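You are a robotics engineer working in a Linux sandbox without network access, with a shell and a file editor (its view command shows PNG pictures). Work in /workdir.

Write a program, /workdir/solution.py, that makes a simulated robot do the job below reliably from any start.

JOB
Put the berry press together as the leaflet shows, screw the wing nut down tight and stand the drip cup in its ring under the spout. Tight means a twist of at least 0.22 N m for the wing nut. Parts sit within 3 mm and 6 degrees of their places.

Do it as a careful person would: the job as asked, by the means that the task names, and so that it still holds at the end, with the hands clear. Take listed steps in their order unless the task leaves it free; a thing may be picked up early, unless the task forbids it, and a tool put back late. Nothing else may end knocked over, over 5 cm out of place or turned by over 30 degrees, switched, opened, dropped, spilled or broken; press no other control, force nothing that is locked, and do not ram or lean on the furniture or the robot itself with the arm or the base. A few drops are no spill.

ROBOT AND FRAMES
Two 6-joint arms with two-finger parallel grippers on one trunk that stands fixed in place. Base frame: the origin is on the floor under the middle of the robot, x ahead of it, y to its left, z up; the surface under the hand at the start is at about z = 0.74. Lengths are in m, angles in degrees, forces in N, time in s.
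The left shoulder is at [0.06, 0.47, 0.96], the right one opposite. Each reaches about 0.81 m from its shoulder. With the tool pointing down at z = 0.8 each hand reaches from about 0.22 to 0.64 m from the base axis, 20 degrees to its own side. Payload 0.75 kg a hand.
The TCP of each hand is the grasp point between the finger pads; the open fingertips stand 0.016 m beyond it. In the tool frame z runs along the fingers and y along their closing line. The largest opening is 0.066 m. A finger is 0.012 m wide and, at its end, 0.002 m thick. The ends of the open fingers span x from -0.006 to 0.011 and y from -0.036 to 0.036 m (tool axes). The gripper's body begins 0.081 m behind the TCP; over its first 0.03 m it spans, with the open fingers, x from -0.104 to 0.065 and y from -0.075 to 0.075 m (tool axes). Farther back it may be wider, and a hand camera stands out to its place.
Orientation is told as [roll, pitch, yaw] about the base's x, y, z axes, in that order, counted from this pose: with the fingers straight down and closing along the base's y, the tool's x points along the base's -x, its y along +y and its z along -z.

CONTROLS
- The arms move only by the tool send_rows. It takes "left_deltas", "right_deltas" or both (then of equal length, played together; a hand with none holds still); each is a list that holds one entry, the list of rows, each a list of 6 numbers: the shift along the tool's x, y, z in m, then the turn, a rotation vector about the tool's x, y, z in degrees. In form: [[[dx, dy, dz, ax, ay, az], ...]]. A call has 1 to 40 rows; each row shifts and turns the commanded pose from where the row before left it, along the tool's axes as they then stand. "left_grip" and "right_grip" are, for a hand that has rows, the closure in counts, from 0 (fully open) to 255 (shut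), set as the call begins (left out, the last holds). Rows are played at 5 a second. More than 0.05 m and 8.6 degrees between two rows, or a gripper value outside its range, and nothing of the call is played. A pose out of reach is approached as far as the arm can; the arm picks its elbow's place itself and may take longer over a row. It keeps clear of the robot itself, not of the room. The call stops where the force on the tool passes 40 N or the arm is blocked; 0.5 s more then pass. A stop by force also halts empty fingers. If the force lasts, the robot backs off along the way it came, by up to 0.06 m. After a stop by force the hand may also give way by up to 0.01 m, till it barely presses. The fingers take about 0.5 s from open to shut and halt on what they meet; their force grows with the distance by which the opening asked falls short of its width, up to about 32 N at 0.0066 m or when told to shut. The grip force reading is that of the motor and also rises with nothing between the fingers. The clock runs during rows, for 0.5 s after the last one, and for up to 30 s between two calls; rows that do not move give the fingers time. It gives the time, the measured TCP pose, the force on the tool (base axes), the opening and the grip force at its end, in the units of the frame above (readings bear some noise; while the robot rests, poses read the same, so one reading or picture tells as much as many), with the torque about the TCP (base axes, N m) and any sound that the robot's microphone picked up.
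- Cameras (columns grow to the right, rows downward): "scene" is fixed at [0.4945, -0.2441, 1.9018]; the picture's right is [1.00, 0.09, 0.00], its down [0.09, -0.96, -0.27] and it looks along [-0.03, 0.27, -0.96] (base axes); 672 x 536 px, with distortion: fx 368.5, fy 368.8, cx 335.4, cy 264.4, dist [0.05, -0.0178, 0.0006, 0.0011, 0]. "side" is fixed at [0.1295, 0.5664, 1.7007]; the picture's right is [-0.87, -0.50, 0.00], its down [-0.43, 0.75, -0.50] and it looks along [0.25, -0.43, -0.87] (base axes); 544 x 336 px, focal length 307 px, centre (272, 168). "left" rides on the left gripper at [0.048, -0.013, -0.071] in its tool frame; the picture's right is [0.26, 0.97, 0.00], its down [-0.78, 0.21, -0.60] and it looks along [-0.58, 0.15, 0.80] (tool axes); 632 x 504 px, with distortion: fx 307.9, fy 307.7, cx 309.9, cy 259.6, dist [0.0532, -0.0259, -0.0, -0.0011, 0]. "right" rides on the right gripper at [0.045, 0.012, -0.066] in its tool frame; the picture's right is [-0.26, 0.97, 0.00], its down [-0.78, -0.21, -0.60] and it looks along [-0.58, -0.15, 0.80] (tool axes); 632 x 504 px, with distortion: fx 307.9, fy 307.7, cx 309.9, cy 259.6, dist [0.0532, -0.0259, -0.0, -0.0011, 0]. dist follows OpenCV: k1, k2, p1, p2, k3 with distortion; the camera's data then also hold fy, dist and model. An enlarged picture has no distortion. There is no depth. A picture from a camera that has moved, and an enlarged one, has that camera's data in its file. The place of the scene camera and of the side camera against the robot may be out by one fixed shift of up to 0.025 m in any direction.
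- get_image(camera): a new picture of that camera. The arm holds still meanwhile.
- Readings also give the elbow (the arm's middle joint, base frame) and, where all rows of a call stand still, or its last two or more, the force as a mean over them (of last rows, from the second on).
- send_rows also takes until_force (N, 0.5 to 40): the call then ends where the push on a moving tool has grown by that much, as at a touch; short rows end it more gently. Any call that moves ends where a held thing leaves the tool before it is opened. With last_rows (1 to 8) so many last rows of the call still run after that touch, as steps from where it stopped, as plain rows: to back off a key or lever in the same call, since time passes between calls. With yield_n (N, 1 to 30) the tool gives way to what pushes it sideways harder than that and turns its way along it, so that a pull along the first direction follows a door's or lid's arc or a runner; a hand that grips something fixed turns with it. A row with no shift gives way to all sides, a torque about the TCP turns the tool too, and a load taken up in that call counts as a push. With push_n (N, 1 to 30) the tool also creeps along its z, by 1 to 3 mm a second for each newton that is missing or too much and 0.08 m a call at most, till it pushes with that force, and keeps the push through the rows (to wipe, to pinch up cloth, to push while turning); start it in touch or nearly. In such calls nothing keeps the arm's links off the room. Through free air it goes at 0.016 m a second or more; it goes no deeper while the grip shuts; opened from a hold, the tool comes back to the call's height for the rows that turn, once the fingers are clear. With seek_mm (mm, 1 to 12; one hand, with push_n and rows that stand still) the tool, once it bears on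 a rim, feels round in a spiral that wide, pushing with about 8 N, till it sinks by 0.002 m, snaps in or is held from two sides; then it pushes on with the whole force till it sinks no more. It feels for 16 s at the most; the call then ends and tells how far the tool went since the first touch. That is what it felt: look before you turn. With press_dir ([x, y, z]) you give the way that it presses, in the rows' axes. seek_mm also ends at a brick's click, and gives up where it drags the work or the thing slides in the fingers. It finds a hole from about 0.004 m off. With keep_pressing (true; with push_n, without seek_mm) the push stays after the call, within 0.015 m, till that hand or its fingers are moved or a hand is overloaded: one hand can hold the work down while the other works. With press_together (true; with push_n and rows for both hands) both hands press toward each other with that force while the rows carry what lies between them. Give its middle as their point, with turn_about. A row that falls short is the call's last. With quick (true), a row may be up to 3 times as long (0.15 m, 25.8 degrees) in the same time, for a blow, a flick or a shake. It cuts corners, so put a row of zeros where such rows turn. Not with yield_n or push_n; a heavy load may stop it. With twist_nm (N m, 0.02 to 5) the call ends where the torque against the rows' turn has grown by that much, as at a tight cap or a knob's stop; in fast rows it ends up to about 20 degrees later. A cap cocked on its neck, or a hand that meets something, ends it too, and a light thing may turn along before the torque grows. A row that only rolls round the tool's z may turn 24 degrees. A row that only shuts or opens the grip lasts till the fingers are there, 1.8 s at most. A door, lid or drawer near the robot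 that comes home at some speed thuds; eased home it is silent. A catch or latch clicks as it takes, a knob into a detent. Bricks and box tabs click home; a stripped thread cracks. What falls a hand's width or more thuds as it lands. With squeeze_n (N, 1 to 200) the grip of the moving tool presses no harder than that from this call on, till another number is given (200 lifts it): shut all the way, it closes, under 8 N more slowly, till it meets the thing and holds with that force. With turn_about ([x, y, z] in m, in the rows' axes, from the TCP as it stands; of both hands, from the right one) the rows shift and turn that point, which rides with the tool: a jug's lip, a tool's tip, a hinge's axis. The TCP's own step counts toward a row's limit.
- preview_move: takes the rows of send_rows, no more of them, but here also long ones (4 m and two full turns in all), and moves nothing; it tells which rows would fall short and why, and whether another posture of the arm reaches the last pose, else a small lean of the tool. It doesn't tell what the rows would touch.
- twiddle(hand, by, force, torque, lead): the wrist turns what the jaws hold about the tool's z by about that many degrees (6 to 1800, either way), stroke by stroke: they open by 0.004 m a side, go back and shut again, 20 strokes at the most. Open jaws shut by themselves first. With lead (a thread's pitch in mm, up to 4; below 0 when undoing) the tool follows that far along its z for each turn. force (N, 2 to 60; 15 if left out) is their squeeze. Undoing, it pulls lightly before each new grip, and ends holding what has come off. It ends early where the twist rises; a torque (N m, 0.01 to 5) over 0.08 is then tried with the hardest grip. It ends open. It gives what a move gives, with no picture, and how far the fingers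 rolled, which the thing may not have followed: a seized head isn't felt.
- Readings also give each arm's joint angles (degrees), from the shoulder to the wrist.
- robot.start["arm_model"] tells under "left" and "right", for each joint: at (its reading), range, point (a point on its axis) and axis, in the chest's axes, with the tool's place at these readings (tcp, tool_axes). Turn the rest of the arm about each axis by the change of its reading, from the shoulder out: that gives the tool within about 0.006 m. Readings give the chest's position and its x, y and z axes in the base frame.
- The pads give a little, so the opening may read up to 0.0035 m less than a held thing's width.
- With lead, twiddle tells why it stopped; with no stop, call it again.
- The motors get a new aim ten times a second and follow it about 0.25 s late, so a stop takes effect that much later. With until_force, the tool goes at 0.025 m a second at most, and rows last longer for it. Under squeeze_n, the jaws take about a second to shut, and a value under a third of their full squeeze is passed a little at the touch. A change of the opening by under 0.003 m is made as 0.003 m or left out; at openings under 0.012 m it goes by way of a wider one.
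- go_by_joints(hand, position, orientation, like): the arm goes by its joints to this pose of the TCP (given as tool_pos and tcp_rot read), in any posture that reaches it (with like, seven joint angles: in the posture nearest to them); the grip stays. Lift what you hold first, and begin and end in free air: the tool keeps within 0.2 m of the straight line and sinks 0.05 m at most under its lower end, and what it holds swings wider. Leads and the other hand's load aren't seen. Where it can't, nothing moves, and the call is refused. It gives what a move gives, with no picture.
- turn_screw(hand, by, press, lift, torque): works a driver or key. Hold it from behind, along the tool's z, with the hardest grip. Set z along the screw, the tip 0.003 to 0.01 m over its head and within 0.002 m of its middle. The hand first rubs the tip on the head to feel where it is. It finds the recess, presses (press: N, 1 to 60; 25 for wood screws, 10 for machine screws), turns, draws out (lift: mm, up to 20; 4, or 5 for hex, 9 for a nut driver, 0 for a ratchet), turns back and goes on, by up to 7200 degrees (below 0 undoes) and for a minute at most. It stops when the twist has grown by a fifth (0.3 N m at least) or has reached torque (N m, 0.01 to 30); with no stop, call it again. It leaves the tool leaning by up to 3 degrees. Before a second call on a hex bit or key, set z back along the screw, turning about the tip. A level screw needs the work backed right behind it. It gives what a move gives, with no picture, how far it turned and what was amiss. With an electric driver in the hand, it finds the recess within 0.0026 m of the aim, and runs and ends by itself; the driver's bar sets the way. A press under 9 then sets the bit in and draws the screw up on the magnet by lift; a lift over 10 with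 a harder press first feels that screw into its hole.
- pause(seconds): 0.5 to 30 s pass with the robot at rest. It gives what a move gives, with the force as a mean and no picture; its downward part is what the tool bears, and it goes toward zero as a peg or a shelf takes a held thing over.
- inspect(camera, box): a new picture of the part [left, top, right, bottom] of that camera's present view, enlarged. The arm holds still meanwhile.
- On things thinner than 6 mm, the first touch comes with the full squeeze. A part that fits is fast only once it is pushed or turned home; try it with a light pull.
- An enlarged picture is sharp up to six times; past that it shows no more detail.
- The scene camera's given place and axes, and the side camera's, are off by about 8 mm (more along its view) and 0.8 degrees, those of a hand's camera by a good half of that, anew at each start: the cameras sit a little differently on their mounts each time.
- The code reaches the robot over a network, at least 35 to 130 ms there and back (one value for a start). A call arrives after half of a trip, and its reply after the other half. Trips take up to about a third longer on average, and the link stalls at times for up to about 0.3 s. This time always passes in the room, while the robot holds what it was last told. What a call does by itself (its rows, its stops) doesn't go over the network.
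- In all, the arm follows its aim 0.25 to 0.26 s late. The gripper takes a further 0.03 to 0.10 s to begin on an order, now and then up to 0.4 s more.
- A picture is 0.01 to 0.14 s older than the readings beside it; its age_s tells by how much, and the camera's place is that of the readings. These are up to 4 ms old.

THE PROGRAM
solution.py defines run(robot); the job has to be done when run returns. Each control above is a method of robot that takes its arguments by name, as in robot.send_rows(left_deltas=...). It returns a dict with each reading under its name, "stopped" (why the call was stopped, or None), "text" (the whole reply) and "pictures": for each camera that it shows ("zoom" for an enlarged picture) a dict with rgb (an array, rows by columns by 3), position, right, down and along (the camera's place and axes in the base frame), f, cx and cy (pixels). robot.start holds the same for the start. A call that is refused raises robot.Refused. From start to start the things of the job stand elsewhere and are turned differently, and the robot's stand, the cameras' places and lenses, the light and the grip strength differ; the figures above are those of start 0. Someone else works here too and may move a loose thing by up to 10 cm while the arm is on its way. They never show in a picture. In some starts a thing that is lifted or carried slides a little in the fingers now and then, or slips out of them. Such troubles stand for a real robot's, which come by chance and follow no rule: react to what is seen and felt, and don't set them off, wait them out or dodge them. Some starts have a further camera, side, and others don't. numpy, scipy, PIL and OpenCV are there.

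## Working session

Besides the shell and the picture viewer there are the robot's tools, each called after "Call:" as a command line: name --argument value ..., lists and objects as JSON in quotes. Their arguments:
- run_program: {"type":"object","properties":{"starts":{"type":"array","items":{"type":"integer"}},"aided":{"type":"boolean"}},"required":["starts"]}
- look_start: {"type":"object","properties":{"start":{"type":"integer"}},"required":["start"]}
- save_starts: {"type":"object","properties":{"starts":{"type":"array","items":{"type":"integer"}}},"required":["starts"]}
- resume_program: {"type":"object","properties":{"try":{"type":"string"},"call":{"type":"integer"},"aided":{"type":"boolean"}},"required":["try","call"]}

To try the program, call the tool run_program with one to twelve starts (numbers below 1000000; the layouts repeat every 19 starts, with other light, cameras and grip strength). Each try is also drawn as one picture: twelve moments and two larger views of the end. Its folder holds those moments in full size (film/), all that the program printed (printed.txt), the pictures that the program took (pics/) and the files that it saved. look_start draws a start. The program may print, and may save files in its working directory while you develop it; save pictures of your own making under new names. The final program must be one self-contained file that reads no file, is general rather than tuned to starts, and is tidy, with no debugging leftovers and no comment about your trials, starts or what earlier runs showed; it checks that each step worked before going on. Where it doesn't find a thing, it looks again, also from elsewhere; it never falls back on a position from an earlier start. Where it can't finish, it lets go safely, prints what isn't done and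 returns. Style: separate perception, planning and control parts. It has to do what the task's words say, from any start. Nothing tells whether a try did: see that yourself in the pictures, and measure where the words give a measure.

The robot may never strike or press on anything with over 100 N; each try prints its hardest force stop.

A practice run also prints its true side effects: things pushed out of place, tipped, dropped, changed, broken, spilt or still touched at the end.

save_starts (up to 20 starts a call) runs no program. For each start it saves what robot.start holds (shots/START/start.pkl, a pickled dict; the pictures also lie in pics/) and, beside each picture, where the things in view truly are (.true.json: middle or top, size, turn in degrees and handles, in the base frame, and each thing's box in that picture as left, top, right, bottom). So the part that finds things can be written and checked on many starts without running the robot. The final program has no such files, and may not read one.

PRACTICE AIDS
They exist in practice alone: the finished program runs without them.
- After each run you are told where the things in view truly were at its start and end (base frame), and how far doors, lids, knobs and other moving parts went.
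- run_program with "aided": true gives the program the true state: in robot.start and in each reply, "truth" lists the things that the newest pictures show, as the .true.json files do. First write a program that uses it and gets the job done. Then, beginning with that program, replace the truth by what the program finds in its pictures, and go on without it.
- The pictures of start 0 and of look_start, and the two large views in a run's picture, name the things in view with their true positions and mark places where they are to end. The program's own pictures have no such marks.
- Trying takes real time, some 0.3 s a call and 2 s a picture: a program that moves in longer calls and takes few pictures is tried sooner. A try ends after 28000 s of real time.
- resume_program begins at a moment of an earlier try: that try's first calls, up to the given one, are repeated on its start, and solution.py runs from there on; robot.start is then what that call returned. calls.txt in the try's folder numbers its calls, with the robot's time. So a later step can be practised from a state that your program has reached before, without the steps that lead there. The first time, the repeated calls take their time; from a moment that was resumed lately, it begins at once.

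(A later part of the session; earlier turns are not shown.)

View /workdir/dev/a.png

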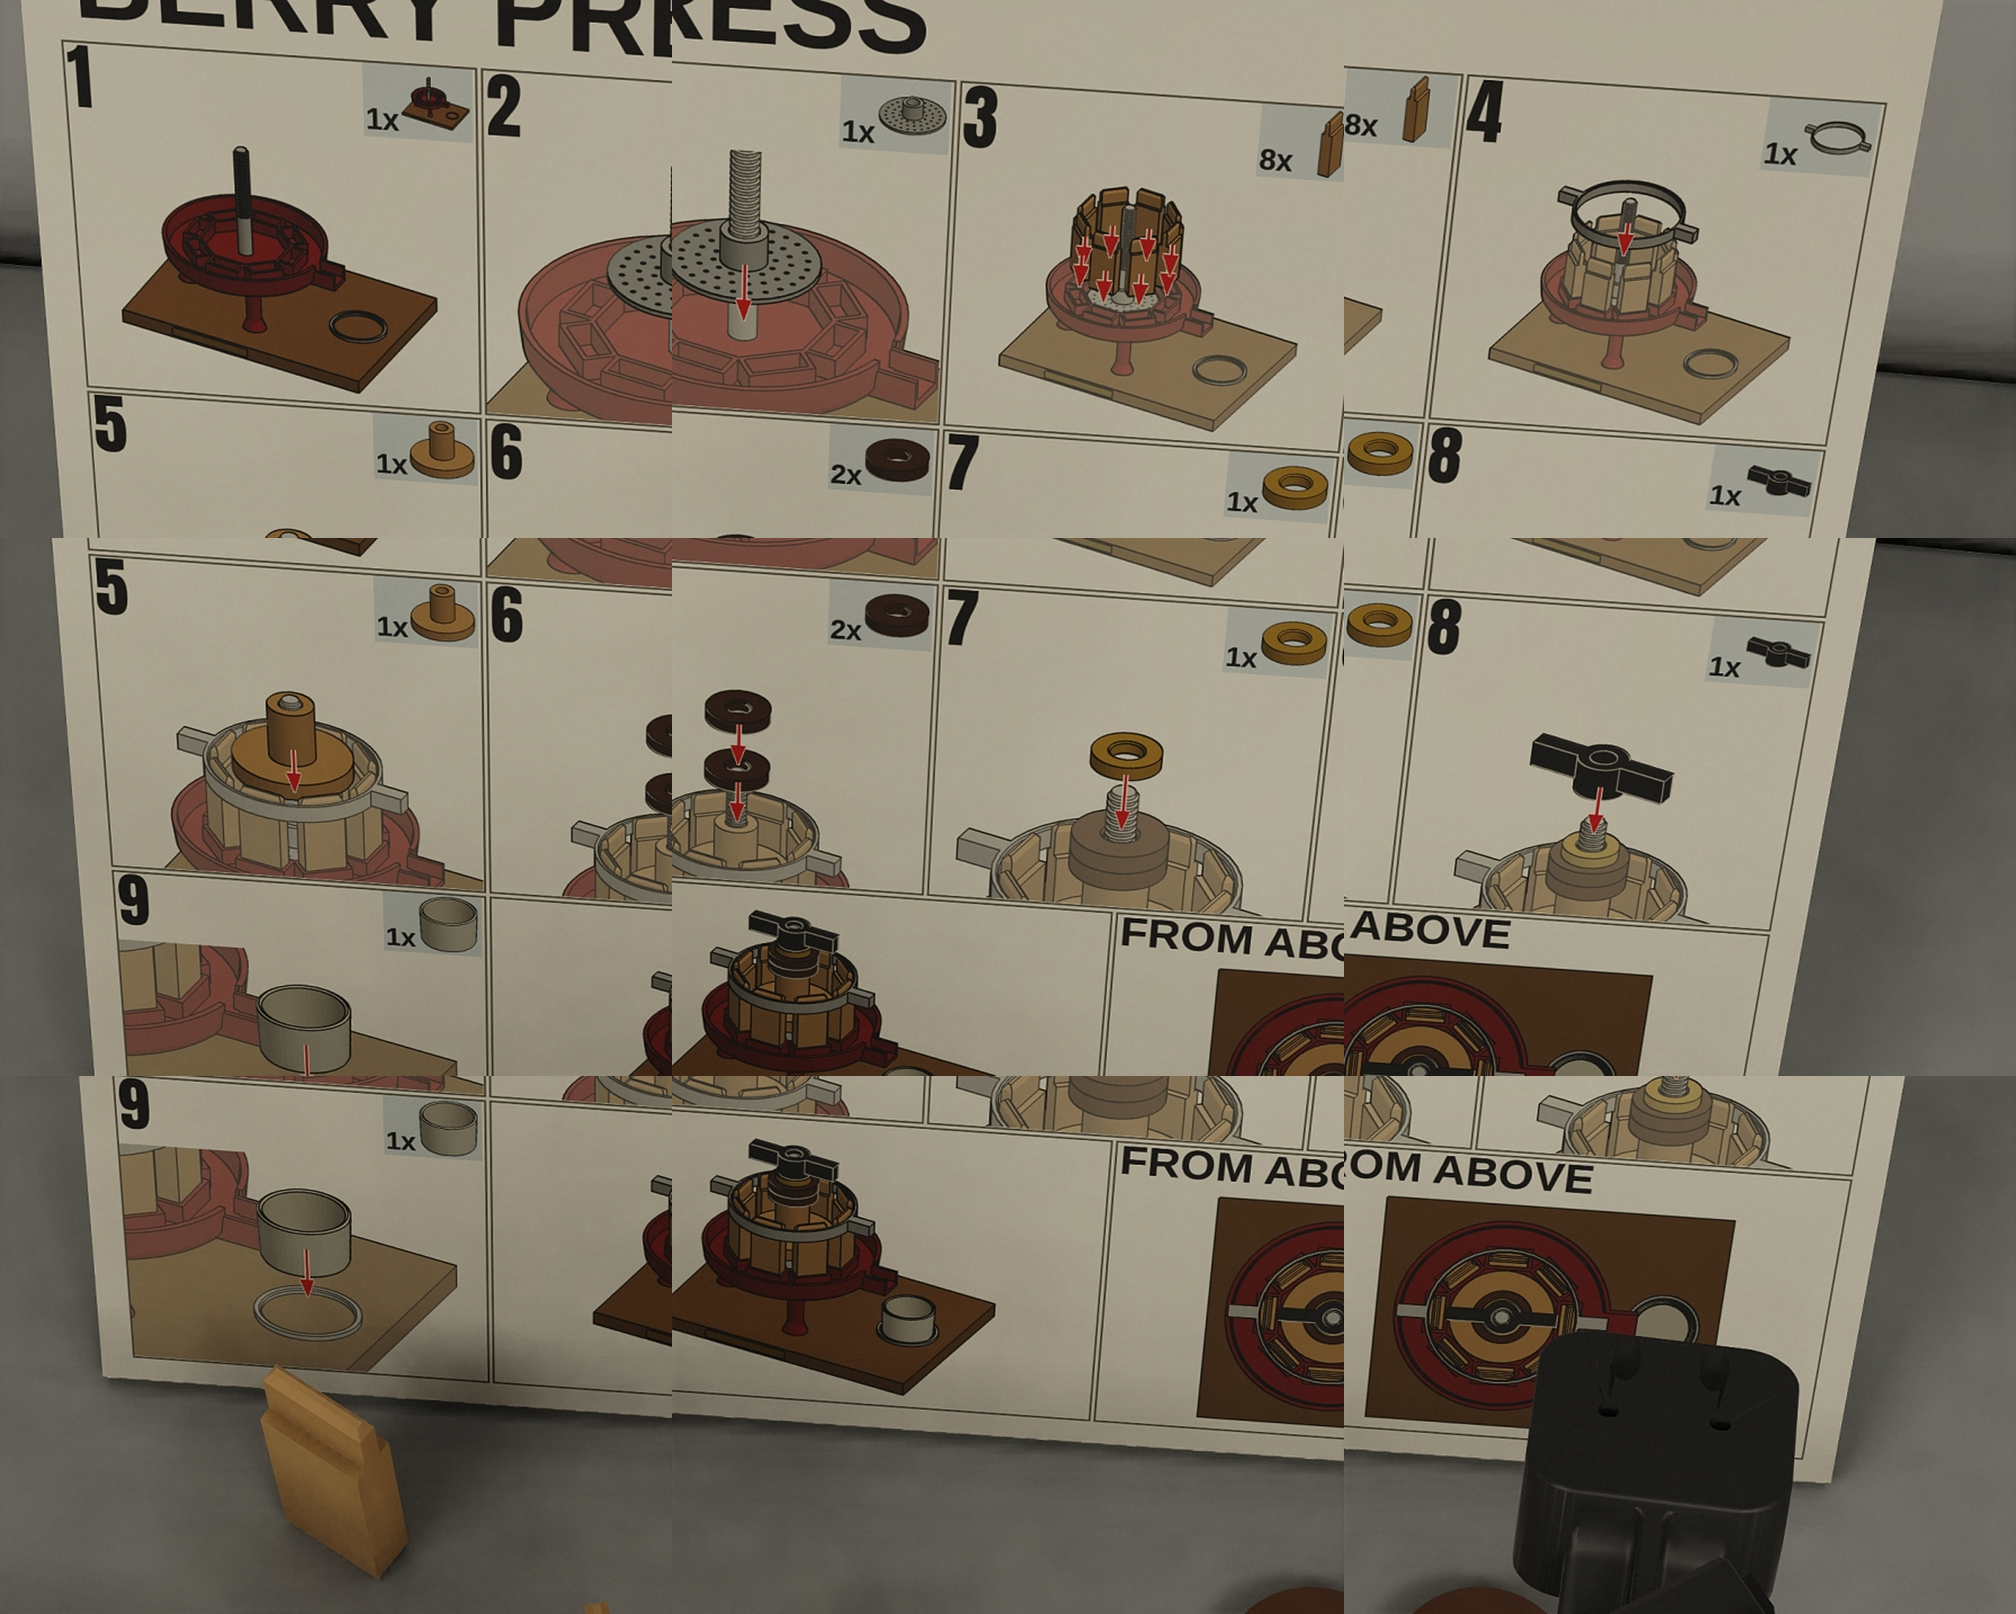

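```bash
cd /workdir; cat > solution.py <<'E'
import numpy as np, os, time, pickle
from scipy.spatial.transform import Rotation as Rot
R0=np.diag([-1.,1,-1])
def pose(r,h):
    return np.array(r[h+'_tool_pos']), Rot.from_euler('xyz',r[h+'_tcp_rot'],degrees=True).as_matrix()@R0
def rows(p,R,p1,R1,step=0.03,astep=7):
    rv=Rot.from_matrix(R.T@R1).as_rotvec(degrees=True)
    n=int(max(1,np.ceil(np.linalg.norm(p1-p)/step),np.ceil(np.linalg.norm(rv)/astep)))
    out=[]
    for i in range(n):
        Ri=R@Rot.from_rotvec(rv*i/n,degrees=True).as_matrix()
        out.append(list(Ri.T@(p1-p)/n)+list(rv/n))
    return out
def run(robot):
    print(os.getcwd(), os.listdir('.'))
    r=robot.start
    def show(tag,r,h='left'):
        print(tag,r['time_s'],r[h+'_tool_pos'],r[h+'_tcp_rot'],r[h+'_contact_force'],r[h+'_wrist_torque'],r[h+'_joint angles'],r['stopped'],list(r.get('pictures',{})))
    show('start',r)
    Z=[0]*6
    for k in range(3):
        t=time.time()
        r=robot.send_rows(left_deltas=[[Z]]); show('zero',r); print(time.time()-t)
    print(r['text']); print(r.keys())
    for ax in range(3):
        for s in (1,-1):
            for k in range(8):
                d=[0]*6; d[ax]=0.001*s
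                r=robot.send_rows(left_deltas=[[d]]); show(f'ax{ax} {s}',r)
    for d in ([0,0.04,0,0,0,0],[0,-0.04,0,0,0,0],[0.04,0,0,0,0,0],[-0.04,0,0,0,0,0],[0,0,0.04,0,0,0],[0,0,-0.04,0,0,0]):
        r=robot.send_rows(left_deltas=[[d]]); show(str(d),r)
        r=robot.pause(seconds=1); show('  pause',r)
    print(r['text'])
    r=robot.preview_move(left_deltas=[[[0,0,0.2,0,0,0],[-0.5,0,0,0,0,0]]]); print(r)
    t=time.time()
    r=robot.get_image(camera='left'); print(r['text'], r.keys(), time.time()-t)
E
```

```text
(no output)
```

Call:
run_program --starts '[18]'

```text
start 18: the program ran to its end; ended at 53 s after 65 calls; force stops 0; side effects: none; picture: runs/003_start18/film.png
truly, at the start (base frame, m): sieve disc middle [0.337, -0.263, 0.759], turned -6.0 degrees; basket stave middle [0.296, 0.047, 0.779], turned -147.0 degrees; basket stave middle [0.293, 0.274, 0.787], turned 2.0 degrees; basket stave middle [0.344, 0.286, 0.787], turned 68.0 degrees; basket stave middle [0.291, 0.439, 0.787], turned 171.0 degrees; basket stave middle [0.359, 0.496, 0.779], turned 143.0 degrees; basket stave middle [0.42, 0.221, 0.787], turned 72.0 degrees; basket stave middle [0.289, 0.508, 0.779], turned 88.0 degrees; basket stave middle [0.301, 0.154, 0.779], turned -46.0 degrees; steel hoop middle [0.593, 0.341, 0.759], turned 48.0 degrees; press plate middle [0.334, -0.372, 0.778], turned -89.0 degrees; spacer block middle [0.342, -0.497, 0.745], turned -143.0 degrees; spacer block middle [0.443, -0.317, 0.753], turned -89.0 degrees; thrust washer middle [0.445, -0.395, 0.76], turned -89.0 degrees; drip cup middle [0.468, -0.555, 0.757], turned 167.0 degrees; wing nut middle [0.759, -0.33, 0.752], turned -126.0 degrees
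truly, at the end (base frame, m): sieve disc middle [0.337, -0.263, 0.759], turned -6.0 degrees; basket stave middle [0.296, 0.047, 0.779], turned -147.0 degrees; basket stave middle [0.293, 0.274, 0.787], turned 2.0 degrees; basket stave middle [0.344, 0.286, 0.787], turned 68.0 degrees; basket stave middle [0.291, 0.439, 0.787], turned 171.0 degrees; basket stave middle [0.359, 0.496, 0.779], turned 143.0 degrees; basket stave middle [0.42, 0.221, 0.787], turned 72.0 degrees; basket stave middle [0.289, 0.508, 0.779], turned 88.0 degrees; basket stave middle [0.301, 0.154, 0.779], turned -46.0 degrees; steel hoop middle [0.593, 0.341, 0.759], turned 48.0 degrees; press plate middle [0.334, -0.372, 0.778], turned -89.0 degrees; spacer block middle [0.342, -0.497, 0.745], turned -143.0 degrees; spacer block middle [0.443, -0.317, 0.753], turned -89.0 degrees; thrust washer middle [0.445, -0.395, 0.76], turned -89.0 degrees; drip cup middle [0.468, -0.555, 0.757], turned 167.0 degrees; wing nut middle [0.759, -0.33, 0.752], turned -126.0 degrees
4.0] [-0.09, -0.03, 0.01] [51.7, 14.7, 0.0, 73.1, 0.0, 93.1, 51.2] None []
[0.04, 0, 0, 0, 0, 0] 44.2 [0.2877, 0.1298, 1.0416] [1.2, 0.8, -0.5] [5.6, -9.4, 2.0] [0.13, 0.09, -0.01] [56.2, 10.8, 0.0, 79.6, 0.0, 91.1, 55.7] None []
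  pause 45.8 [0.2873, 0.1303, 1.0408] [1.3, 0.9, -0.5] [6.3, -10.1, 3.2] [0.12, 0.13, 0.01] [56.2, 10.7, 0.0, 80.0, 0.0, 90.9, 55.7] None []
[-0.04, 0, 0, 0, 0, 0] 46.5 [0.3248, 0.1354, 1.0457] [0.7, 0.5, 0.1] [-6.3, 8.1, -4.8] [-0.17, -0.05, 0.0] [51.6, 13.9, 0.0, 74.5, 0.0, 92.5, 51.7] None []
  pause 48.1 [0.3253, 0.1347, 1.0458] [0.6, 0.5, 0.0] [-5.7, 7.9, -3.4] [-0.13, -0.07, 0.02] [51.6, 14.1, 0.0, 74.2, 0.0, 92.6, 51.6] None []
[0, 0, 0.04, 0, 0, 0] 48.8 [0.3267, 0.1329, 1.0106] [0.2, 0.1, 0.0] [2.1, -1.2, 3.6] [0.08, 0.05, 0.02] [51.6, 14.3, 0.0, 80.6, 0.0, 85.4, 51.6] None []
  pause 50.4 [0.3269, 0.1329, 1.0092] [0.3, 0.2, 0.0] [0.3, 0.3, 2.9] [0.09, 0.13, -0.01] [51.6, 14.4, 0.0, 80.7, 0.0, 85.2, 51.6] None []
[0, 0, -0.04, 0, 0, 0] 51.1 [0.3259, 0.1338, 1.042] [0.9, 0.7, 0.0] [-4.9, 6.9, -3.8] [-0.11, -0.03, 0.03] [51.7, 14.5, 0.0, 74.3, 0.0, 92.4, 51.6] None []
  pause 52.7 [0.3263, 0.1334, 1.0438] [0.8, 0.6, 0.0] [-4.8, 7.2, -4.9] [-0.17, -0.06, -0.01] [51.7, 14.5, 0.0, 74.0, 0.0, 92.6, 51.6] None []
time_s: 52.7
left_tool_pos: [0.3263, 0.1334, 1.0438]
left_tcp_rot: [0.8, 0.6, 0.0]
left_contact_force: [-4.8, 7.2, -4.9]
left_mean force: [-5.26, 6.82, -4.41]
left_wrist_torque: [-0.17, -0.06, -0.01]
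left_width: 0.066
left_gripper_force: 0.0
left_joint angles: [51.7, 14.5, 0.0, 74.0, 0.0, 92.6, 51.6]
left_elbow: [0.1421, 0.366, 1.2359]
right_tool_pos: [0.3302, -0.125, 1.0551]
right_tcp_rot: [-0.8, 0.8, 0.1]
right_contact_force: [-0.5, 0.4, -0.4]
right_mean force: [0.2, 0.04, -0.14]
right_wrist_torque: [-0.01, -0.04, -0.02]
right_width: 0.066
right_gripper_force: 0.1
right_joint angles: [51.9, 16.7, 0.0, 68.6, 0.2, 95.8, 51.7]
right_elbow: [0.1478, -0.3569, 1.2302]
chest position: [0.0001, 0.0, 0.9599]
chest axes: [[1.0, 0.0, 0.0], [0.0, 1.0, 0.0], [0.0, 0.0, 1.0]]
{'stopped': None, 'text': 'left hand would fall short: row 2 (row 2: joint 2 at its end (1 is at the shoulder); short by 0.271 m and 0.0 degrees; no clear posture reaches the last pose from here)', 'left hand would fall short': 'row 2 (row 2: joint 2 at its end (1 is at the shoulder); short by 0.271 m and 0.0 degrees; no clear posture reaches the last pose from here)', 'pictures': {}}
taken dict_keys(['stopped', 'text', 'taken', 'pictures']) 0.5075292587280273
```

```bash
cd /workdir; cat runs/003_start18/printed.txt | cut -c1-200 | head -100; ls runs/003_start18/ runs/003_start18/pics
```

```text
/workdir/runs/003_start18 ['.link', 'solution.py', 'printed.txt', 'pics']
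start 0.0 [0.3273, 0.1326, 1.0455] [0.8, 0.6, -0.2] [-0.3, -0.7, 0.5] [0.03, -0.03, -0.02] [51.6, 14.8, 0.0, 73.2, 0.0, 93.0, 51.4] None ['scene', 'right', 'left', 'side']
zero 0.8 [0.3269, 0.1324, 1.0455] [0.7, 0.7, -0.2] [-0.3, -0.2, -0.4] [0.0, -0.15, 0.01] [51.6, 14.8, 0.0, 73.2, 0.1, 93.0, 51.4] None []
0.22811460494995117
zero 1.6 [0.3269, 0.1324, 1.0455] [0.7, 0.7, -0.2] [0.4, 0.4, 1.0] [0.0, -0.13, 0.02] [51.6, 14.8, 0.0, 73.2, 0.1, 93.0, 51.4] None []
0.20664572715759277
zero 2.3 [0.3269, 0.1324, 1.0455] [0.7, 0.7, -0.2] [-0.4, -0.9, 0.2] [0.01, -0.12, -0.01] [51.6, 14.8, 0.0, 73.2, 0.1, 93.0, 51.4] None []
0.20943999290466309
time_s: 2.3
left_tool_pos: [0.3269, 0.1324, 1.0455]
left_tcp_rot: [0.7, 0.7, -0.2]
left_contact_force: [-0.4, -0.9, 0.2]
left_mean force: [0.1, -0.51, 0.1]
left_wrist_torque: [0.01, -0.12, -0.01]
left_width: 0.066
left_gripper_force: 0.1
left_joint angles: [51.6, 14.8, 0.0, 73.2, 0.1, 93.0, 51.4]
left_elbow: [0.1428, 0.3648, 1.235]
right_tool_pos: [0.3301, -0.1247, 1.055]
right_tcp_rot: [-0.8, 0.6, 0.2]
right_contact_force: [-0.3, -0.7, -1.2]
right_mean force: [-0.71, -0.05, -0.14]
right_wrist_torque: [0.04, -0.16, -0.02]
right_width: 0.066
right_gripper_force: 0.0
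right_joint angles: [51.9, 16.7, 0.0, 68.6, 0.1, 95.8, 51.7]
right_elbow: [0.1478, -0.3569, 1.2302]
left joints allow a turn about the tool's z of: [220.0, -120.0]
chest position: [0.0001, 0.0, 0.9599]
chest axes: [[1.0, 0.0, 0.0], [0.0, 1.0, 0.0], [0.0, 0.0, 1.0]]
dict_keys(['stopped', 'text', 'time_s', 'left_tool_pos', 'left_tcp_rot', 'left_contact_force', 'left_mean force', 'left_wrist_torque', 'left_width', 'left_gripper_force', 'left_joint angles', 'left_el
ax0 1 3.1 [0.3269, 0.1325, 1.0455] [0.8, 0.7, -0.2] [3.4, -3.0, 2.3] [0.18, 0.01, 0.03] [51.6, 14.8, 0.0, 73.2, 0.1, 93.0, 51.4] None []
ax0 1 3.8 [0.3269, 0.1325, 1.0455] [0.8, 0.7, -0.2] [0.7, -0.5, 0.3] [0.02, -0.09, -0.02] [51.6, 14.8, 0.0, 73.2, 0.1, 93.0, 51.4] None []
ax0 1 4.6 [0.3262, 0.1319, 1.0453] [0.8, 0.7, -0.3] [2.7, -2.6, 1.2] [0.06, -0.1, -0.01] [51.8, 14.8, 0.0, 73.3, 0.1, 93.0, 51.5] None []
ax0 1 5.3 [0.326, 0.1318, 1.0452] [0.8, 0.7, -0.2] [4.7, -5.7, 3.5] [0.12, -0.01, 0.02] [51.8, 14.8, 0.0, 73.3, 0.1, 93.0, 51.5] None []
ax0 1 6.1 [0.3246, 0.1317, 1.0442] [0.9, 0.8, -0.2] [5.9, -6.5, 3.4] [0.16, 0.08, -0.02] [51.9, 14.8, 0.0, 73.5, 0.1, 93.0, 51.7] None []
ax0 1 6.9 [0.3233, 0.1305, 1.0433] [0.9, 0.8, -0.2] [6.0, -7.6, 3.6] [0.08, 0.2, -0.04] [52.2, 14.7, 0.0, 73.7, 0.1, 92.8, 51.9] None []
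ax0 1 7.6 [0.3226, 0.1308, 1.0428] [1.0, 0.9, -0.2] [6.4, -8.3, 3.9] [0.1, 0.16, -0.03] [52.2, 14.7, 0.0, 73.9, 0.1, 92.8, 52.0] None []
ax0 1 8.4 [0.3217, 0.1308, 1.0419] [1.1, 1.0, -0.2] [6.5, -8.3, 3.8] [0.11, 0.19, -0.01] [52.3, 14.7, 0.0, 74.1, 0.1, 92.8, 52.1] None []
ax0 -1 9.2 [0.3214, 0.131, 1.0409] [1.2, 1.0, -0.2] [6.8, -8.4, 2.1] [0.06, 0.16, 0.02] [52.3, 14.7, 0.0, 74.2, 0.1, 92.7, 52.1] None []
ax0 -1 9.9 [0.3214, 0.131, 1.0409] [1.2, 1.0, -0.2] [2.7, -3.6, 0.4] [0.01, 0.06, 0.01] [52.3, 14.7, 0.0, 74.2, 0.1, 92.7, 52.1] None []
ax0 -1 10.7 [0.3214, 0.131, 1.041] [1.2, 1.0, -0.2] [3.0, -3.9, -0.8] [-0.01, 0.03, 0.04] [52.3, 14.7, 0.0, 74.2, 0.1, 92.7, 52.1] None []
ax0 -1 11.4 [0.3219, 0.1314, 1.0411] [1.2, 1.0, -0.2] [0.6, -1.5, -1.0] [-0.08, 0.04, 0.0] [52.2, 14.7, 0.0, 74.2, 0.1, 92.7, 52.0] None []
ax0 -1 12.2 [0.3233, 0.1322, 1.0415] [1.1, 1.0, -0.1] [-1.2, 3.2, -4.0] [-0.13, -0.03, -0.06] [52.0, 14.7, 0.0, 74.2, 0.1, 92.7, 51.8] None []
ax0 -1 12.9 [0.3238, 0.1324, 1.0421] [1.1, 0.9, -0.2] [-3.6, 5.0, -5.0] [-0.21, -0.06, -0.02] [51.9, 14.7, 0.0, 74.1, 0.1, 92.7, 51.7] None []
ax0 -1 13.7 [0.3244, 0.1322, 1.0436] [0.9, 0.8, -0.2] [-5.0, 6.7, -4.3] [-0.17, -0.07, -0.02] [51.9, 14.7, 0.0, 73.8, 0.1, 92.8, 51.7] None []
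ax0 -1 14.5 [0.325, 0.1324, 1.0437] [0.9, 0.8, -0.2] [-3.9, 4.5, -3.5] [-0.08, 0.06, 0.01] [51.8, 14.7, 0.0, 73.8, 0.1, 92.8, 51.6] None []
ax1 1 15.2 [0.3254, 0.1327, 1.0437] [0.9, 0.8, -0.2] [0.8, -1.7, 0.0] [0.03, 0.14, 0.01] [51.8, 14.7, 0.0, 73.7, 0.1, 92.8, 51.5] None []
ax1 1 16.0 [0.3267, 0.1335, 1.0438] [0.9, 0.8, -0.2] [2.6, -4.8, 1.4] [0.1, 0.1, 0.0] [51.6, 14.7, 0.0, 73.7, 0.1, 92.8, 51.3] None []
ax1 1 16.8 [0.3271, 0.1339, 1.0438] [0.9, 0.8, -0.2] [5.0, -6.7, 3.3] [0.14, 0.12, 0.01] [51.5, 14.7, 0.0, 73.8, 0.1, 92.8, 51.3] None []
ax1 1 17.5 [0.3271, 0.134, 1.0437] [0.9, 0.8, -0.2] [3.8, -6.0, 3.7] [0.12, 0.16, 0.01] [51.5, 14.6, 0.0, 73.8, 0.1, 92.8, 51.3] None []
ax1 1 18.3 [0.328, 0.1351, 1.0429] [1.0, 0.8, -0.2] [6.2, -9.2, 3.6] [0.1, 0.17, 0.02] [51.3, 14.6, 0.0, 74.0, 0.1, 92.7, 51.1] None []
ax1 1 19.0 [0.3278, 0.1353, 1.0426] [1.0, 0.9, -0.2] [6.1, -7.7, 3.1] [0.14, 0.17, -0.01] [51.3, 14.6, 0.0, 74.1, 0.1, 92.7, 51.1] None []
ax1 1 19.8 [0.3276, 0.1365, 1.0407] [1.2, 1.0, -0.2] [7.4, -9.9, 3.5] [0.12, 0.14, -0.02] [51.2, 14.6, 0.0, 74.4, 0.1, 92.6, 51.0] None []
ax1 1 20.6 [0.3278, 0.1373, 1.0407] [1.2, 1.0, -0.2] [7.7, -9.6, 4.0] [0.09, 0.12, 0.02] [51.1, 14.5, 0.0, 74.6, 0.1, 92.6, 50.9] None []
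ax1 -1 21.3 [0.3277, 0.1374, 1.0404] [1.2, 1.0, -0.2] [7.1, -9.4, 3.0] [0.1, 0.15, 0.0] [51.1, 14.5, 0.0, 74.7, 0.1, 92.5, 50.9] None []
ax1 -1 22.1 [0.3277, 0.1374, 1.0405] [1.2, 1.0, -0.2] [1.8, -2.6, -1.1] [-0.12, -0.02, -0.01] [51.1, 14.4, 0.0, 74.7, 0.1, 92.5, 50.9] None []
ax1 -1 22.8 [0.3277, 0.1374, 1.0406] [1.2, 1.0, -0.2] [2.8, -3.5, 0.7] [0.0, 0.07, 0.01] [51.1, 14.4, 0.0, 74.7, 0.1, 92.5, 50.9] None []
ax1 -1 23.6 [0.3275, 0.1373, 1.0407] [1.2, 1.0, -0.2] [0.1, 1.9, -3.9] [-0.13, -0.04, -0.02] [51.2, 14.4, 0.0, 74.7, 0.1, 92.5, 50.9] None []
ax1 -1 24.4 [0.3275, 0.1364, 1.0425] [1.0, 0.8, -0.2] [-3.7, 4.6, -5.6] [-0.15, -0.07, -0.02] [51.3, 14.4, 0.0, 74.4, 0.1, 92.6, 51.0] None []
ax1 -1 25.1 [0.3272, 0.1362, 1.0438] [0.9, 0.8, -0.2] [-5.1, 6.0, -5.9] [-0.21, -0.07, -0.02] [51.3, 14.4, 0.0, 74.1, 0.1, 92.7, 51.0] None []
ax1 -1 25.9 [0.3264, 0.1348, 1.0446] [0.9, 0.7, -0.3] [-4.4, 5.8, -4.9] [-0.17, -0.1, -0.02] [51.5, 14.4, 0.0, 73.9, 0.1, 92.8, 51.2] None []
ax1 -1 26.6 [0.3268, 0.1342, 1.0461] [0.7, 0.6, -0.2] [-6.1, 7.9, -4.5] [-0.18, -0.09, 0.03] [51.5, 14.4, 0.0, 73.7, 0.1, 92.9, 51.3] None []
ax2 1 27.4 [0.3268, 0.1341, 1.0462] [0.7, 0.6, -0.2] [-4.1, 4.7, -1.7] [0.05, 0.08, 0.01] [51.5, 14.4, 0.0, 73.6, 0.1, 92.9, 51.3] None []
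ax2 1 28.2 [0.3269, 0.1334, 1.046] [0.6, 0.5, -0.2] [0.8, 0.4, 1.0] [0.09, 0.15, -0.01] [51.5, 14.4, 0.0, 73.6, 0.0, 92.7, 51.3] None []
ax2 1 28.9 [0.3274, 0.1329, 1.0459] [0.4, 0.4, -0.2] [1.9, -1.8, 3.0] [0.12, 0.16, -0.01] [51.5, 14.4, 0.0, 73.7, 0.0, 92.5, 51.3] None []
ax2 1 29.7 [0.3276, 0.1328, 1.0451] [0.4, 0.3, -0.3] [3.1, -3.6, 3.6] [0.1, 0.12, 0.0] [51.5, 14.4, 0.0, 73.8, 0.0, 92.3, 51.3] None []
ax2 1 30.4 [0.3276, 0.1328, 1.0449] [0.4, 0.3, -0.3] [2.0, -2.8, 3.7] [0.14, 0.15, -0.04] [51.6, 14.4, 0.0, 73.9, 0.0, 92.2, 51.3] None []
ax2 1 31.2 [0.3274, 0.1328, 1.0438] [0.4, 0.3, -0.3] [2.1, -3.1, 4.7] [0.12, 0.14, 0.01] [51.6, 14.4, 0.0, 74.1, 0.0, 92.0, 51.3] None []
ax2 1 32.0 [0.3277, 0.1325, 1.0436] [0.3, 0.3, -0.3] [1.0, -1.7, 3.8] [0.11, 0.18, -0.04] [51.6, 14.4, 0.0, 74.1, 0.0, 91.9, 51.3] None []
ax2 1 32.7 [0.3274, 0.1327, 1.041] [0.4, 0.4, -0.2] [3.1, -3.1, 3.9] [0.13, 0.16, -0.01] [51.6, 14.4, 0.0, 74.6, 0.0, 91.6, 51.3] None []
ax2 -1 33.5 [0.3269, 0.1324, 1.041] [0.5, 0.4, -0.2] [-0.7, 0.1, 0.3] [-0.1, -0.06, 0.01] [51.7, 14.5, 0.0, 74.6, 0.0, 91.6, 51.4] None []
ax2 -1 34.2 [0.3265, 0.1329, 1.0409] [0.6, 0.5, -0.2] [-3.4, 4.1, -1.9] [-0.17, -0.11, -0.05] [51.7, 14.5, 0.0, 74.6, 0.0, 91.8, 51.4] None []
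ax2 -1 35.0 [0.3265, 0.1329, 1.041] [0.6, 0.5, -0.2] [-3.0, 4.4, -2.9] [-0.15, -0.1, 0.01] [51.7, 14.5, 0.0, 74.6, 0.0, 91.8, 51.4] None []
ax2 -1 35.8 [0.3262, 0.1335, 1.0407] [0.8, 0.6, -0.2] [-4.6, 6.2, -4.6] [-0.19, -0.12, 0.0] [51.7, 14.5, 0.0, 74.6, 0.0, 92.0, 51.4] None []
ax2 -1 36.5 [0.326, 0.1338, 1.0411] [0.9, 0.7, -0.2] [-5.5, 7.0, -5.1] [-0.18, -0.12, -0.01] [51.7, 14.5, 0.0, 74.5, 0.0, 92.2, 51.4] None []
ax2 -1 37.3 [0.3261, 0.1334, 1.0426] [0.8, 0.6, -0.2] [-5.8, 7.3, -4.6] [-0.15, -0.09, 0.03] [51.7, 14.5, 0.0, 74.2, 0.0, 92.3, 51.4] None []
ax2 -1 38.1 [0.3261, 0.1335, 1.0431] [0.8, 0.7, -0.2] [-5.9, 5.8, -5.1] [-0.17, -0.09, 0.01] [51.7, 14.5, 0.0, 74.1, 0.0, 92.5, 51.4] None []
ax2 -1 38.8 [0.3259, 0.1335, 1.0443] [0.8, 0.7, -0.2] [-6.1, 7.6, -4.8] [-0.21, -0.08, -0.01] [51.7, 14.5, 0.0, 73.8, 0.0, 92.8, 51.4] None []
[0, 0.04, 0, 0, 0, 0] 39.6 [0.3305, 0.1706, 1.0449] [1.0, 0.9, 0.1] [6.5, -7.1, 3.3] [0.04, 0.15, 0.0] [47.9, 9.5, 0.0, 80.7, 0.0, 91.2, 47.9] None []
  pause 41.1 [0.3301, 0.1712, 1.0437] [1.1, 1.0, 0.0] [5.1, -7.4, 2.6] [0.08, 0.11, -0.04] [47.9, 9.4, 0.0, 81.0, 0.0, 91.1, 47.8] None []
[0, -0.04, 0, 0, 0, 0] 41.9 [0.3263, 0.133, 1.047] [0.7, 0.5, -0.5] [-5.5, 6.1, -4.3] [-0.1, -0.1, 0.0] [51.7, 14.5, 0.0, 73.3, 0.0, 93.0, 51.1] None []
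  pause 43.4 [0.3269, 0.1321, 1.0467] [0.7, 0.5, -0.4] [-5.8, 8.3, -4.0] [-0.09, -0.03, 0.01] [51.7, 14.7, 0.0, 73.1, 0.0, 93.1, 51.2] None []
[0.04, 0, 0, 0, 0, 0] 44.2 [0.2877, 0.1298, 1.0416] [1.2, 0.8, -0.5] [5.6, -9.4, 2.0] [0.13, 0.09, -0.01] [56.2, 10.8, 0.0, 79.6, 0.0, 91.1, 55.7] None []
  pause 45.8 [0.2873, 0.1303, 1.0408] [1.3, 0.9, -0.5] [6.3, -10.1, 3.2] [0.12, 0.13, 0.01] [56.2, 10.7, 0.0, 80.0, 0.0, 90.9, 55.7] None []
[-0.04, 0, 0, 0, 0, 0] 46.5 [0.3248, 0.1354, 1.0457] [0.7, 0.5, 0.1] [-6.3, 8.1, -4.8] [-0.17, -0.05, 0.0] [51.6, 13.9, 0.0, 74.5, 0.0, 92.5, 51.7] None []
  pause 48.1 [0.3253, 0.1347, 1.0458] [0.6, 0.5, 0.0] [-5.7, 7.9, -3.4] [-0.13, -0.07, 0.02] [51.6, 14.1, 0.0, 74.2, 0.0, 92.6, 51.6] None []
[0, 0, 0.04, 0, 0, 0] 48.8 [0.3267, 0.1329, 1.0106] [0.2, 0.1, 0.0] [2.1, -1.2, 3.6] [0.08, 0.05, 0.02] [51.6, 14.3, 0.0, 80.6, 0.0, 85.4, 51.6] None []
  pause 50.4 [0.3269, 0.1329, 1.0092] [0.3, 0.2, 0.0] [0.3, 0.3, 2.9] [0.09, 0.13, -0.01] [51.6, 14.4, 0.0, 80.7, 0.0, 85.2, 51.6] None []
[0, 0, -0.04, 0, 0, 0] 51.1 [0.3259, 0.1338, 1.042] [0.9, 0.7, 0.0] [-4.9, 6.9, -3.8] [-0.11, -0.03, 0.03] [51.7, 14.5, 0.0, 74.3, 0.0, 92.4, 51.6] None []
  pause 52.7 [0.3263, 0.1334, 1.0438] [0.8, 0.6, 0.0] [-4.8, 7.2, -4.9] [-0.17, -0.06, -0.01] [51.7, 14.5, 0.0, 74.0, 0.0, 92.6, 51.6] None []
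time_s: 52.7
left_tool_pos: [0.3263, 0.1334, 1.0438]
left_tcp_rot: [0.8, 0.6, 0.0]
left_contact_force: [-4.8, 7.2, -4.9]
left_mean force: [-5.26, 6.82, -4.41]
left_wrist_torque: [-0.17, -0.06, -0.01]
left_width: 0.066
left_gripper_force: 0.0
left_joint angles: [51.7, 14.5, 0.0, 74.0, 0.0, 92.6, 51.6]
runs/003_start18/:
calls.txt
film
film.png
pics
printed.txt
solution.py

runs/003_start18/pics:
000_left.json
000_left.png
000_right.json
000_right.png
000_scene.json
000_scene.png
000_side.json
000_side.png
074_left.json
074_left.png
```

```bash
cd /workdir; cat > dev/lib0.py <<'E'
import numpy as np, os, time, pickle, cv2
from scipy.spatial.transform import Rotation as Rot
R0=np.diag([-1.,1,-1])
def rpy(a): return Rot.from_euler('xyz',a,degrees=True).as_matrix()@R0
def pose(r,h):
    return np.array(r[h+'_tool_pos']), rpy(r[h+'_tcp_rot'])
def rows(p,R,p1,R1,step=0.03,astep=7):
    rv=Rot.from_matrix(R.T@R1).as_rotvec(degrees=True)
    n=int(max(1,np.ceil(np.linalg.norm(p1-p)/step),np.ceil(np.linalg.norm(rv)/astep)))
    out=[]
    for i in range(n):
        Ri=R@Rot.from_rotvec(rv*i/n,degrees=True).as_matrix()
        out.append([float(v) for v in list(Ri.T@(p1-p)/n)+list(rv/n)])
    return out
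def proj(c,P):
    P=np.atleast_2d(P)-np.array(c['position'])
    X=P@np.array([c['right'],c['down'],c['along']]).T
    x,y=X[:,0]/X[:,2],X[:,1]/X[:,2]
    if c.get('dist') is not None:
        k1,k2,p1,p2,k3=c['dist']; r2=x*x+y*y; g=1+k1*r2+k2*r2*r2+k3*r2**3
        x,y=x*g+2*p1*x*y+p2*(r2+2*x*x), y*g+p1*(r2+2*y*y)+2*p2*x*y
    return np.c_[c['f']*x+c['cx'],c.get('fy',c['f'])*y+c['cy']]
def ray(c,uv):
    uv=np.atleast_2d(np.array(uv,float))
    K=np.array([[c['f'],0,c['cx']],[0,c.get('fy',c['f']),c['cy']],[0,0,1]])
    n=cv2.undistortPoints(uv[:,None],K,np.array(c.get('dist',np.zeros(5)),float))[:,0]
    return np.c_[n,np.ones(len(n))]@np.array([c['right'],c['down'],c['along']])
def onz(c,uv,z):
    d=ray(c,uv); p=np.array(c['position'])
    return p+d*((z-p[2])/d[:,2])[:,None]
class Exp:
    def __init__(s,robot):
        s.robot=robot; s.r=robot.start; s.cmd={h:pose(s.r,h) for h in ('left','right')}; s.log=[]
    def go(s,h,p,a,grip=None,step=0.03,hold=3,**kw):
        p=np.array(p,float); R=rpy(a) if np.ndim(a)==1 else a
        rr=rows(*s.cmd[h],p,R,step)+[[0]*6]*hold
        while rr:
            k={h+'_deltas':[rr[:40]]}
            if grip is not None: k[h+'_grip']=grip
            s.r=s.robot.send_rows(**k,**kw); rr=rr[40:]
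        s.cmd[h]=(p,R)
        r=s.r
        print(h,p,'->',r['time_s'],r[h+'_tool_pos'],r[h+'_tcp_rot'],r[h+'_contact_force'],r[h+'_joint angles'],r[h+'_width'],r['stopped'])
        return r
    def pic(s,cam,tag='',box=None):
        r=s.robot.get_image(camera=cam) if box is None else s.robot.inspect(camera=cam,box=[int(round(v)) for v in box])
        p=list(r['pictures'].values())[0]
        s.log.append(dict(cam=cam,tag=tag,box=box,pic=p,r={k:v for k,v in s.r.items() if k not in('pictures','text')},truth=r.get('truth'),cmd=dict(s.cmd)))
        return p
    def zoom(s,cam,P,tag,z=6):
        c=s.robot.start['pictures'][cam]; H,W=c['rgb'].shape[:2]
        u,v=proj(c,P)[0]; w,h=W/z/2,H/z/2
        u=np.clip(u,w,W-w); v=np.clip(v,h,H-h)
        return s.pic(cam,tag,[u-w,v-h,u+w,v+h])
    def save(s): pickle.dump(s.log,open('log.pkl','wb'))
E
cat > solution.py <<'E'
import sys; sys.path.insert(0,'/workdir/dev')
from lib0 import *
def run(robot):
    e=Exp(robot)
    print(robot.start['truth'])
    B=onz(robot.start['pictures']['scene'],[362,268],0.81)[0]; print(B)
    e.go('left',[0.25,0.6,1.15],[0,0,0]); e.go('right',[0.2,-0.6,1.15],[0,0,0])
    e.pic('scene','all'); e.pic('side','all')
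    for cam in ('scene','side'):
        e.zoom(cam,B,'base'); e.zoom(cam,B+[0,-0.04,-0.03],'board',3.5)
        for t in robot.start['truth']:
            e.zoom(cam,t['centre'],t['name'])
    for yaw,d,z in [(0,.12,1.05),(0,.10,1.0),(-45,.1,1.0),(-90,.1,1.0),(-135,.1,1.0),(-90,.15,1.1),(-45,.15,1.1),(0,.15,1.1),(45,.15,1.1),(90,.15,1.1),(90,.1,1.0),(45,.1,1.0),(0,.08,1.0)]:
        a=np.radians(yaw)
        e.go('left',[B[0]-d*np.cos(a),B[1]-d*np.sin(a),z],[0,0,yaw])
        e.pic('left','base')
    e.save()
E
```

```text
(no output)
```

Call:
run_program --starts '[18]' --aided true

```text
start 18: the program ran to its end; ended at 41 s after 66 calls; force stops 0; side effects: none; picture: runs/004_start18/film.png
truly, at the start (base frame, m): sieve disc middle [0.337, -0.263, 0.759], turned -6.0 degrees; basket stave middle [0.296, 0.047, 0.779], turned -147.0 degrees; basket stave middle [0.293, 0.274, 0.787], turned 2.0 degrees; basket stave middle [0.344, 0.286, 0.787], turned 68.0 degrees; basket stave middle [0.291, 0.439, 0.787], turned 171.0 degrees; basket stave middle [0.359, 0.496, 0.779], turned 143.0 degrees; basket stave middle [0.42, 0.221, 0.787], turned 72.0 degrees; basket stave middle [0.289, 0.508, 0.779], turned 88.0 degrees; basket stave middle [0.301, 0.154, 0.779], turned -46.0 degrees; steel hoop middle [0.593, 0.341, 0.759], turned 48.0 degrees; press plate middle [0.334, -0.372, 0.778], turned -89.0 degrees; spacer block middle [0.342, -0.497, 0.745], turned -143.0 degrees; spacer block middle [0.443, -0.317, 0.753], turned -89.0 degrees; thrust washer middle [0.445, -0.395, 0.76], turned -89.0 degrees; drip cup middle [0.468, -0.555, 0.757], turned 167.0 degrees; wing nut middle [0.759, -0.33, 0.752], turned -126.0 degrees
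truly, at the end (base frame, m): sieve disc middle [0.337, -0.263, 0.759], turned -6.0 degrees; basket stave middle [0.296, 0.047, 0.779], turned -147.0 degrees; basket stave middle [0.293, 0.274, 0.787], turned 2.0 degrees; basket stave middle [0.344, 0.286, 0.787], turned 68.0 degrees; basket stave middle [0.291, 0.439, 0.787], turned 171.0 degrees; basket stave middle [0.359, 0.496, 0.779], turned 143.0 degrees; basket stave middle [0.42, 0.221, 0.787], turned 72.0 degrees; basket stave middle [0.289, 0.508, 0.779], turned 88.0 degrees; basket stave middle [0.301, 0.154, 0.779], turned -46.0 degrees; steel hoop middle [0.593, 0.341, 0.759], turned 48.0 degrees; press plate middle [0.334, -0.372, 0.778], turned -89.0 degrees; spacer block middle [0.342, -0.497, 0.745], turned -143.0 degrees; spacer block middle [0.443, -0.317, 0.753], turned -89.0 degrees; thrust washer middle [0.445, -0.395, 0.76], turned -89.0 degrees; drip cup middle [0.468, -0.555, 0.757], turned 167.0 degrees; wing nut middle [0.759, -0.33, 0.752], turned -126.0 degrees
ilt': 0, 'foot_top_z': [0.74, 0.764]}]
[0.4375707  0.02335906 0.81      ]
left [0.25 0.6  1.15] -> 4.6 [0.2475, 0.601, 1.1445] [-1.0, -0.2, 0.0] [-3.4, -3.5, -5.9] [-35.7, -22.1, 0.0, 95.8, 1.0, 106.8, -35.5] 0.066 None
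right [ 0.2  -0.6   1.15] -> 9.2 [0.1967, -0.6014, 1.1448] [1.3, -0.2, 0.0] [-2.0, 3.3, -6.4] [-44.9, -28.9, 0.0, 100.8, 1.0, 108.9, -44.7] 0.066 None
left [0.3175707  0.02335906 1.05      ] -> 17.0 [0.3166, 0.0259, 1.0517] [-0.1, -0.1, -0.2] [-8.5, 14.4, -7.2] [60.0, 35.9, 0.0, 38.0, 0.0, 106.0, 59.7] 0.066 None
left [0.3375707  0.02335906 1.        ] -> 18.6 [0.3389, 0.0238, 1.0054] [-0.6, -0.4, 0.2] [1.5, -2.6, 3.2] [58.0, 36.5, 0.0, 46.0, 0.0, 96.8, 58.1] 0.066 None
left [0.36686002 0.09406973 1.        ] -> 21.2 [0.368, 0.0928, 0.9937] [0.2, 0.9, -45.0] [3.1, -5.5, -0.7] [50.8, 27.2, 0.0, 63.9, -0.1, 89.7, 5.8] 0.066 None
left [0.4375707  0.12335906 1.        ] -> 23.9 [0.4365, 0.1241, 1.0013] [0.2, -0.1, -89.6] [-10.5, 8.7, -5.3] [42.6, 32.4, 0.0, 53.8, -0.1, 93.6, -47.1] 0.066 None
left [0.50828138 0.09406973 1.        ] -> 25.5 [0.4804, 0.1047, 1.0071] [1.1, -0.4, -117.2] [-1.5, 0.5, 0.8] [41.0, 52.5, 0.0, 15.8, 0.1, 110.6, -76.3] 0.066 None
left [0.4375707  0.17335906 1.1       ] -> 28.1 [0.3916, 0.157, 1.0917] [-0.4, 0.5, -72.5] [10.6, -9.7, 5.6] [43.3, 22.0, 0.0, 53.3, 0.1, 105.3, -29.2] 0.066 None
left [0.33150468 0.12942507 1.1       ] -> 30.7 [0.2992, 0.0874, 1.0986] [0.1, -0.1, -27.8] [-6.7, 9.5, -6.9] [58.1, 20.6, 0.0, 54.2, -0.1, 105.2, 30.2] 0.066 None
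left [0.2875707  0.02335906 1.1       ] -> 32.1 [0.2946, 0.0267, 1.1001] [-0.1, -0.2, -4.1] [-3.8, 7.0, -3.2] [62.2, 42.4, 0.0, 15.7, -0.2, 121.7, 58.0] 0.066 None
left [ 0.33150468 -0.08270696  1.1       ] -> 33.0 [0.2949, 0.0257, 1.0993] [-0.2, -0.3, -3.1] [-3.0, 5.3, -0.7] [62.2, 43.2, 0.0, 14.2, -0.2, 122.3, 58.9] 0.066 None
left [ 0.4375707  -0.12664094  1.1       ] -> 33.8 [0.2957, 0.0241, 1.0955] [0.1, -0.2, -2.7] [0.3, -0.7, 1.1] [62.2, 43.5, 0.0, 14.6, -0.2, 121.9, 59.4] 0.066 None
left [ 0.4375707  -0.07664094  1.        ] -> 35.8 [0.3467, 0.0231, 0.9979] [-0.2, -0.3, -2.5] [4.5, -6.8, 4.8] [57.4, 38.2, 0.0, 44.3, -0.1, 97.2, 54.8] 0.066 None
left [ 0.36686002 -0.04735162  1.        ] -> 38.5 [0.3796, 0.092, 0.9884] [0.1, 0.6, -47.2] [9.0, -10.3, 1.0] [49.8, 28.9, 0.0, 62.1, -0.1, 89.6, 2.5] 0.066 None
left [0.3575707  0.02335906 1.        ] -> 41.1 [0.4477, 0.0986, 0.9982] [0.2, -0.2, -92.2] [-12.9, 11.7, -5.2] [43.8, 40.4, 0.0, 40.4, 0.0, 99.0, -48.5] 0.066 None
```

```bash
cd /workdir; cat > dev/grid.py <<'E'
import pickle,cv2,numpy as np,sys
def grid(ims,nc,out,w=None):
    h=max(i.shape[0] for i in ims); ww=max(i.shape[1] for i in ims)
    ims=[cv2.copyMakeBorder(i,0,h-i.shape[0],0,ww-i.shape[1],0) for i in ims]
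    while len(ims)%nc: ims.append(ims[0]*0)
    g=np.vstack([np.hstack(ims[k:k+nc]) for k in range(0,len(ims),nc)])
    if w: g=cv2.resize(g,(w,int(g.shape[0]*w/g.shape[1])),interpolation=cv2.INTER_AREA)
    cv2.imwrite(out,g)
if __name__=='__main__':
    L=pickle.load(open(sys.argv[1]+'/log.pkl','rb'))
    if len(sys.argv)==2:
        for i,l in enumerate(L): print(i,l['cam'],l['tag'],l['pic']['rgb'].shape,l['pic']['f'])
    else:
        idx=eval(sys.argv[2]); ims=[]
        for i in idx:
            im=L[i]['pic']['rgb'][:,:,::-1].copy(); cv2.putText(im,str(i),(5,20),0,.7,(0,255,0),2); ims.append(im)
        grid(ims,int(sys.argv[3]),'dev/a.png',int(sys.argv[4]) if len(sys.argv)>4 else None)
E
python3 dev/grid.py runs/004_start18 | head -12;  python3 dev/grid.py runs/004_start18 "[2,3,20,21]" 2
```

```text
0 scene all (536, 672, 3) 557.3
1 side all (336, 544, 3) 461.6
2 scene base (538, 672, 3) 3332.2
3 scene board (538, 672, 3) 1949.3
4 scene sieve disc (538, 672, 3) 3359.8
5 scene basket stave (538, 672, 3) 3335.2
6 scene basket stave (538, 672, 3) 3376.8
7 scene basket stave (538, 672, 3) 3341.2
8 scene basket stave (538, 672, 3) 3389.7
9 scene basket stave (538, 672, 3) 3392.7
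10 scene basket stave (538, 672, 3) 3371.9
11 scene basket stave (538, 672, 3) 3356.2
```

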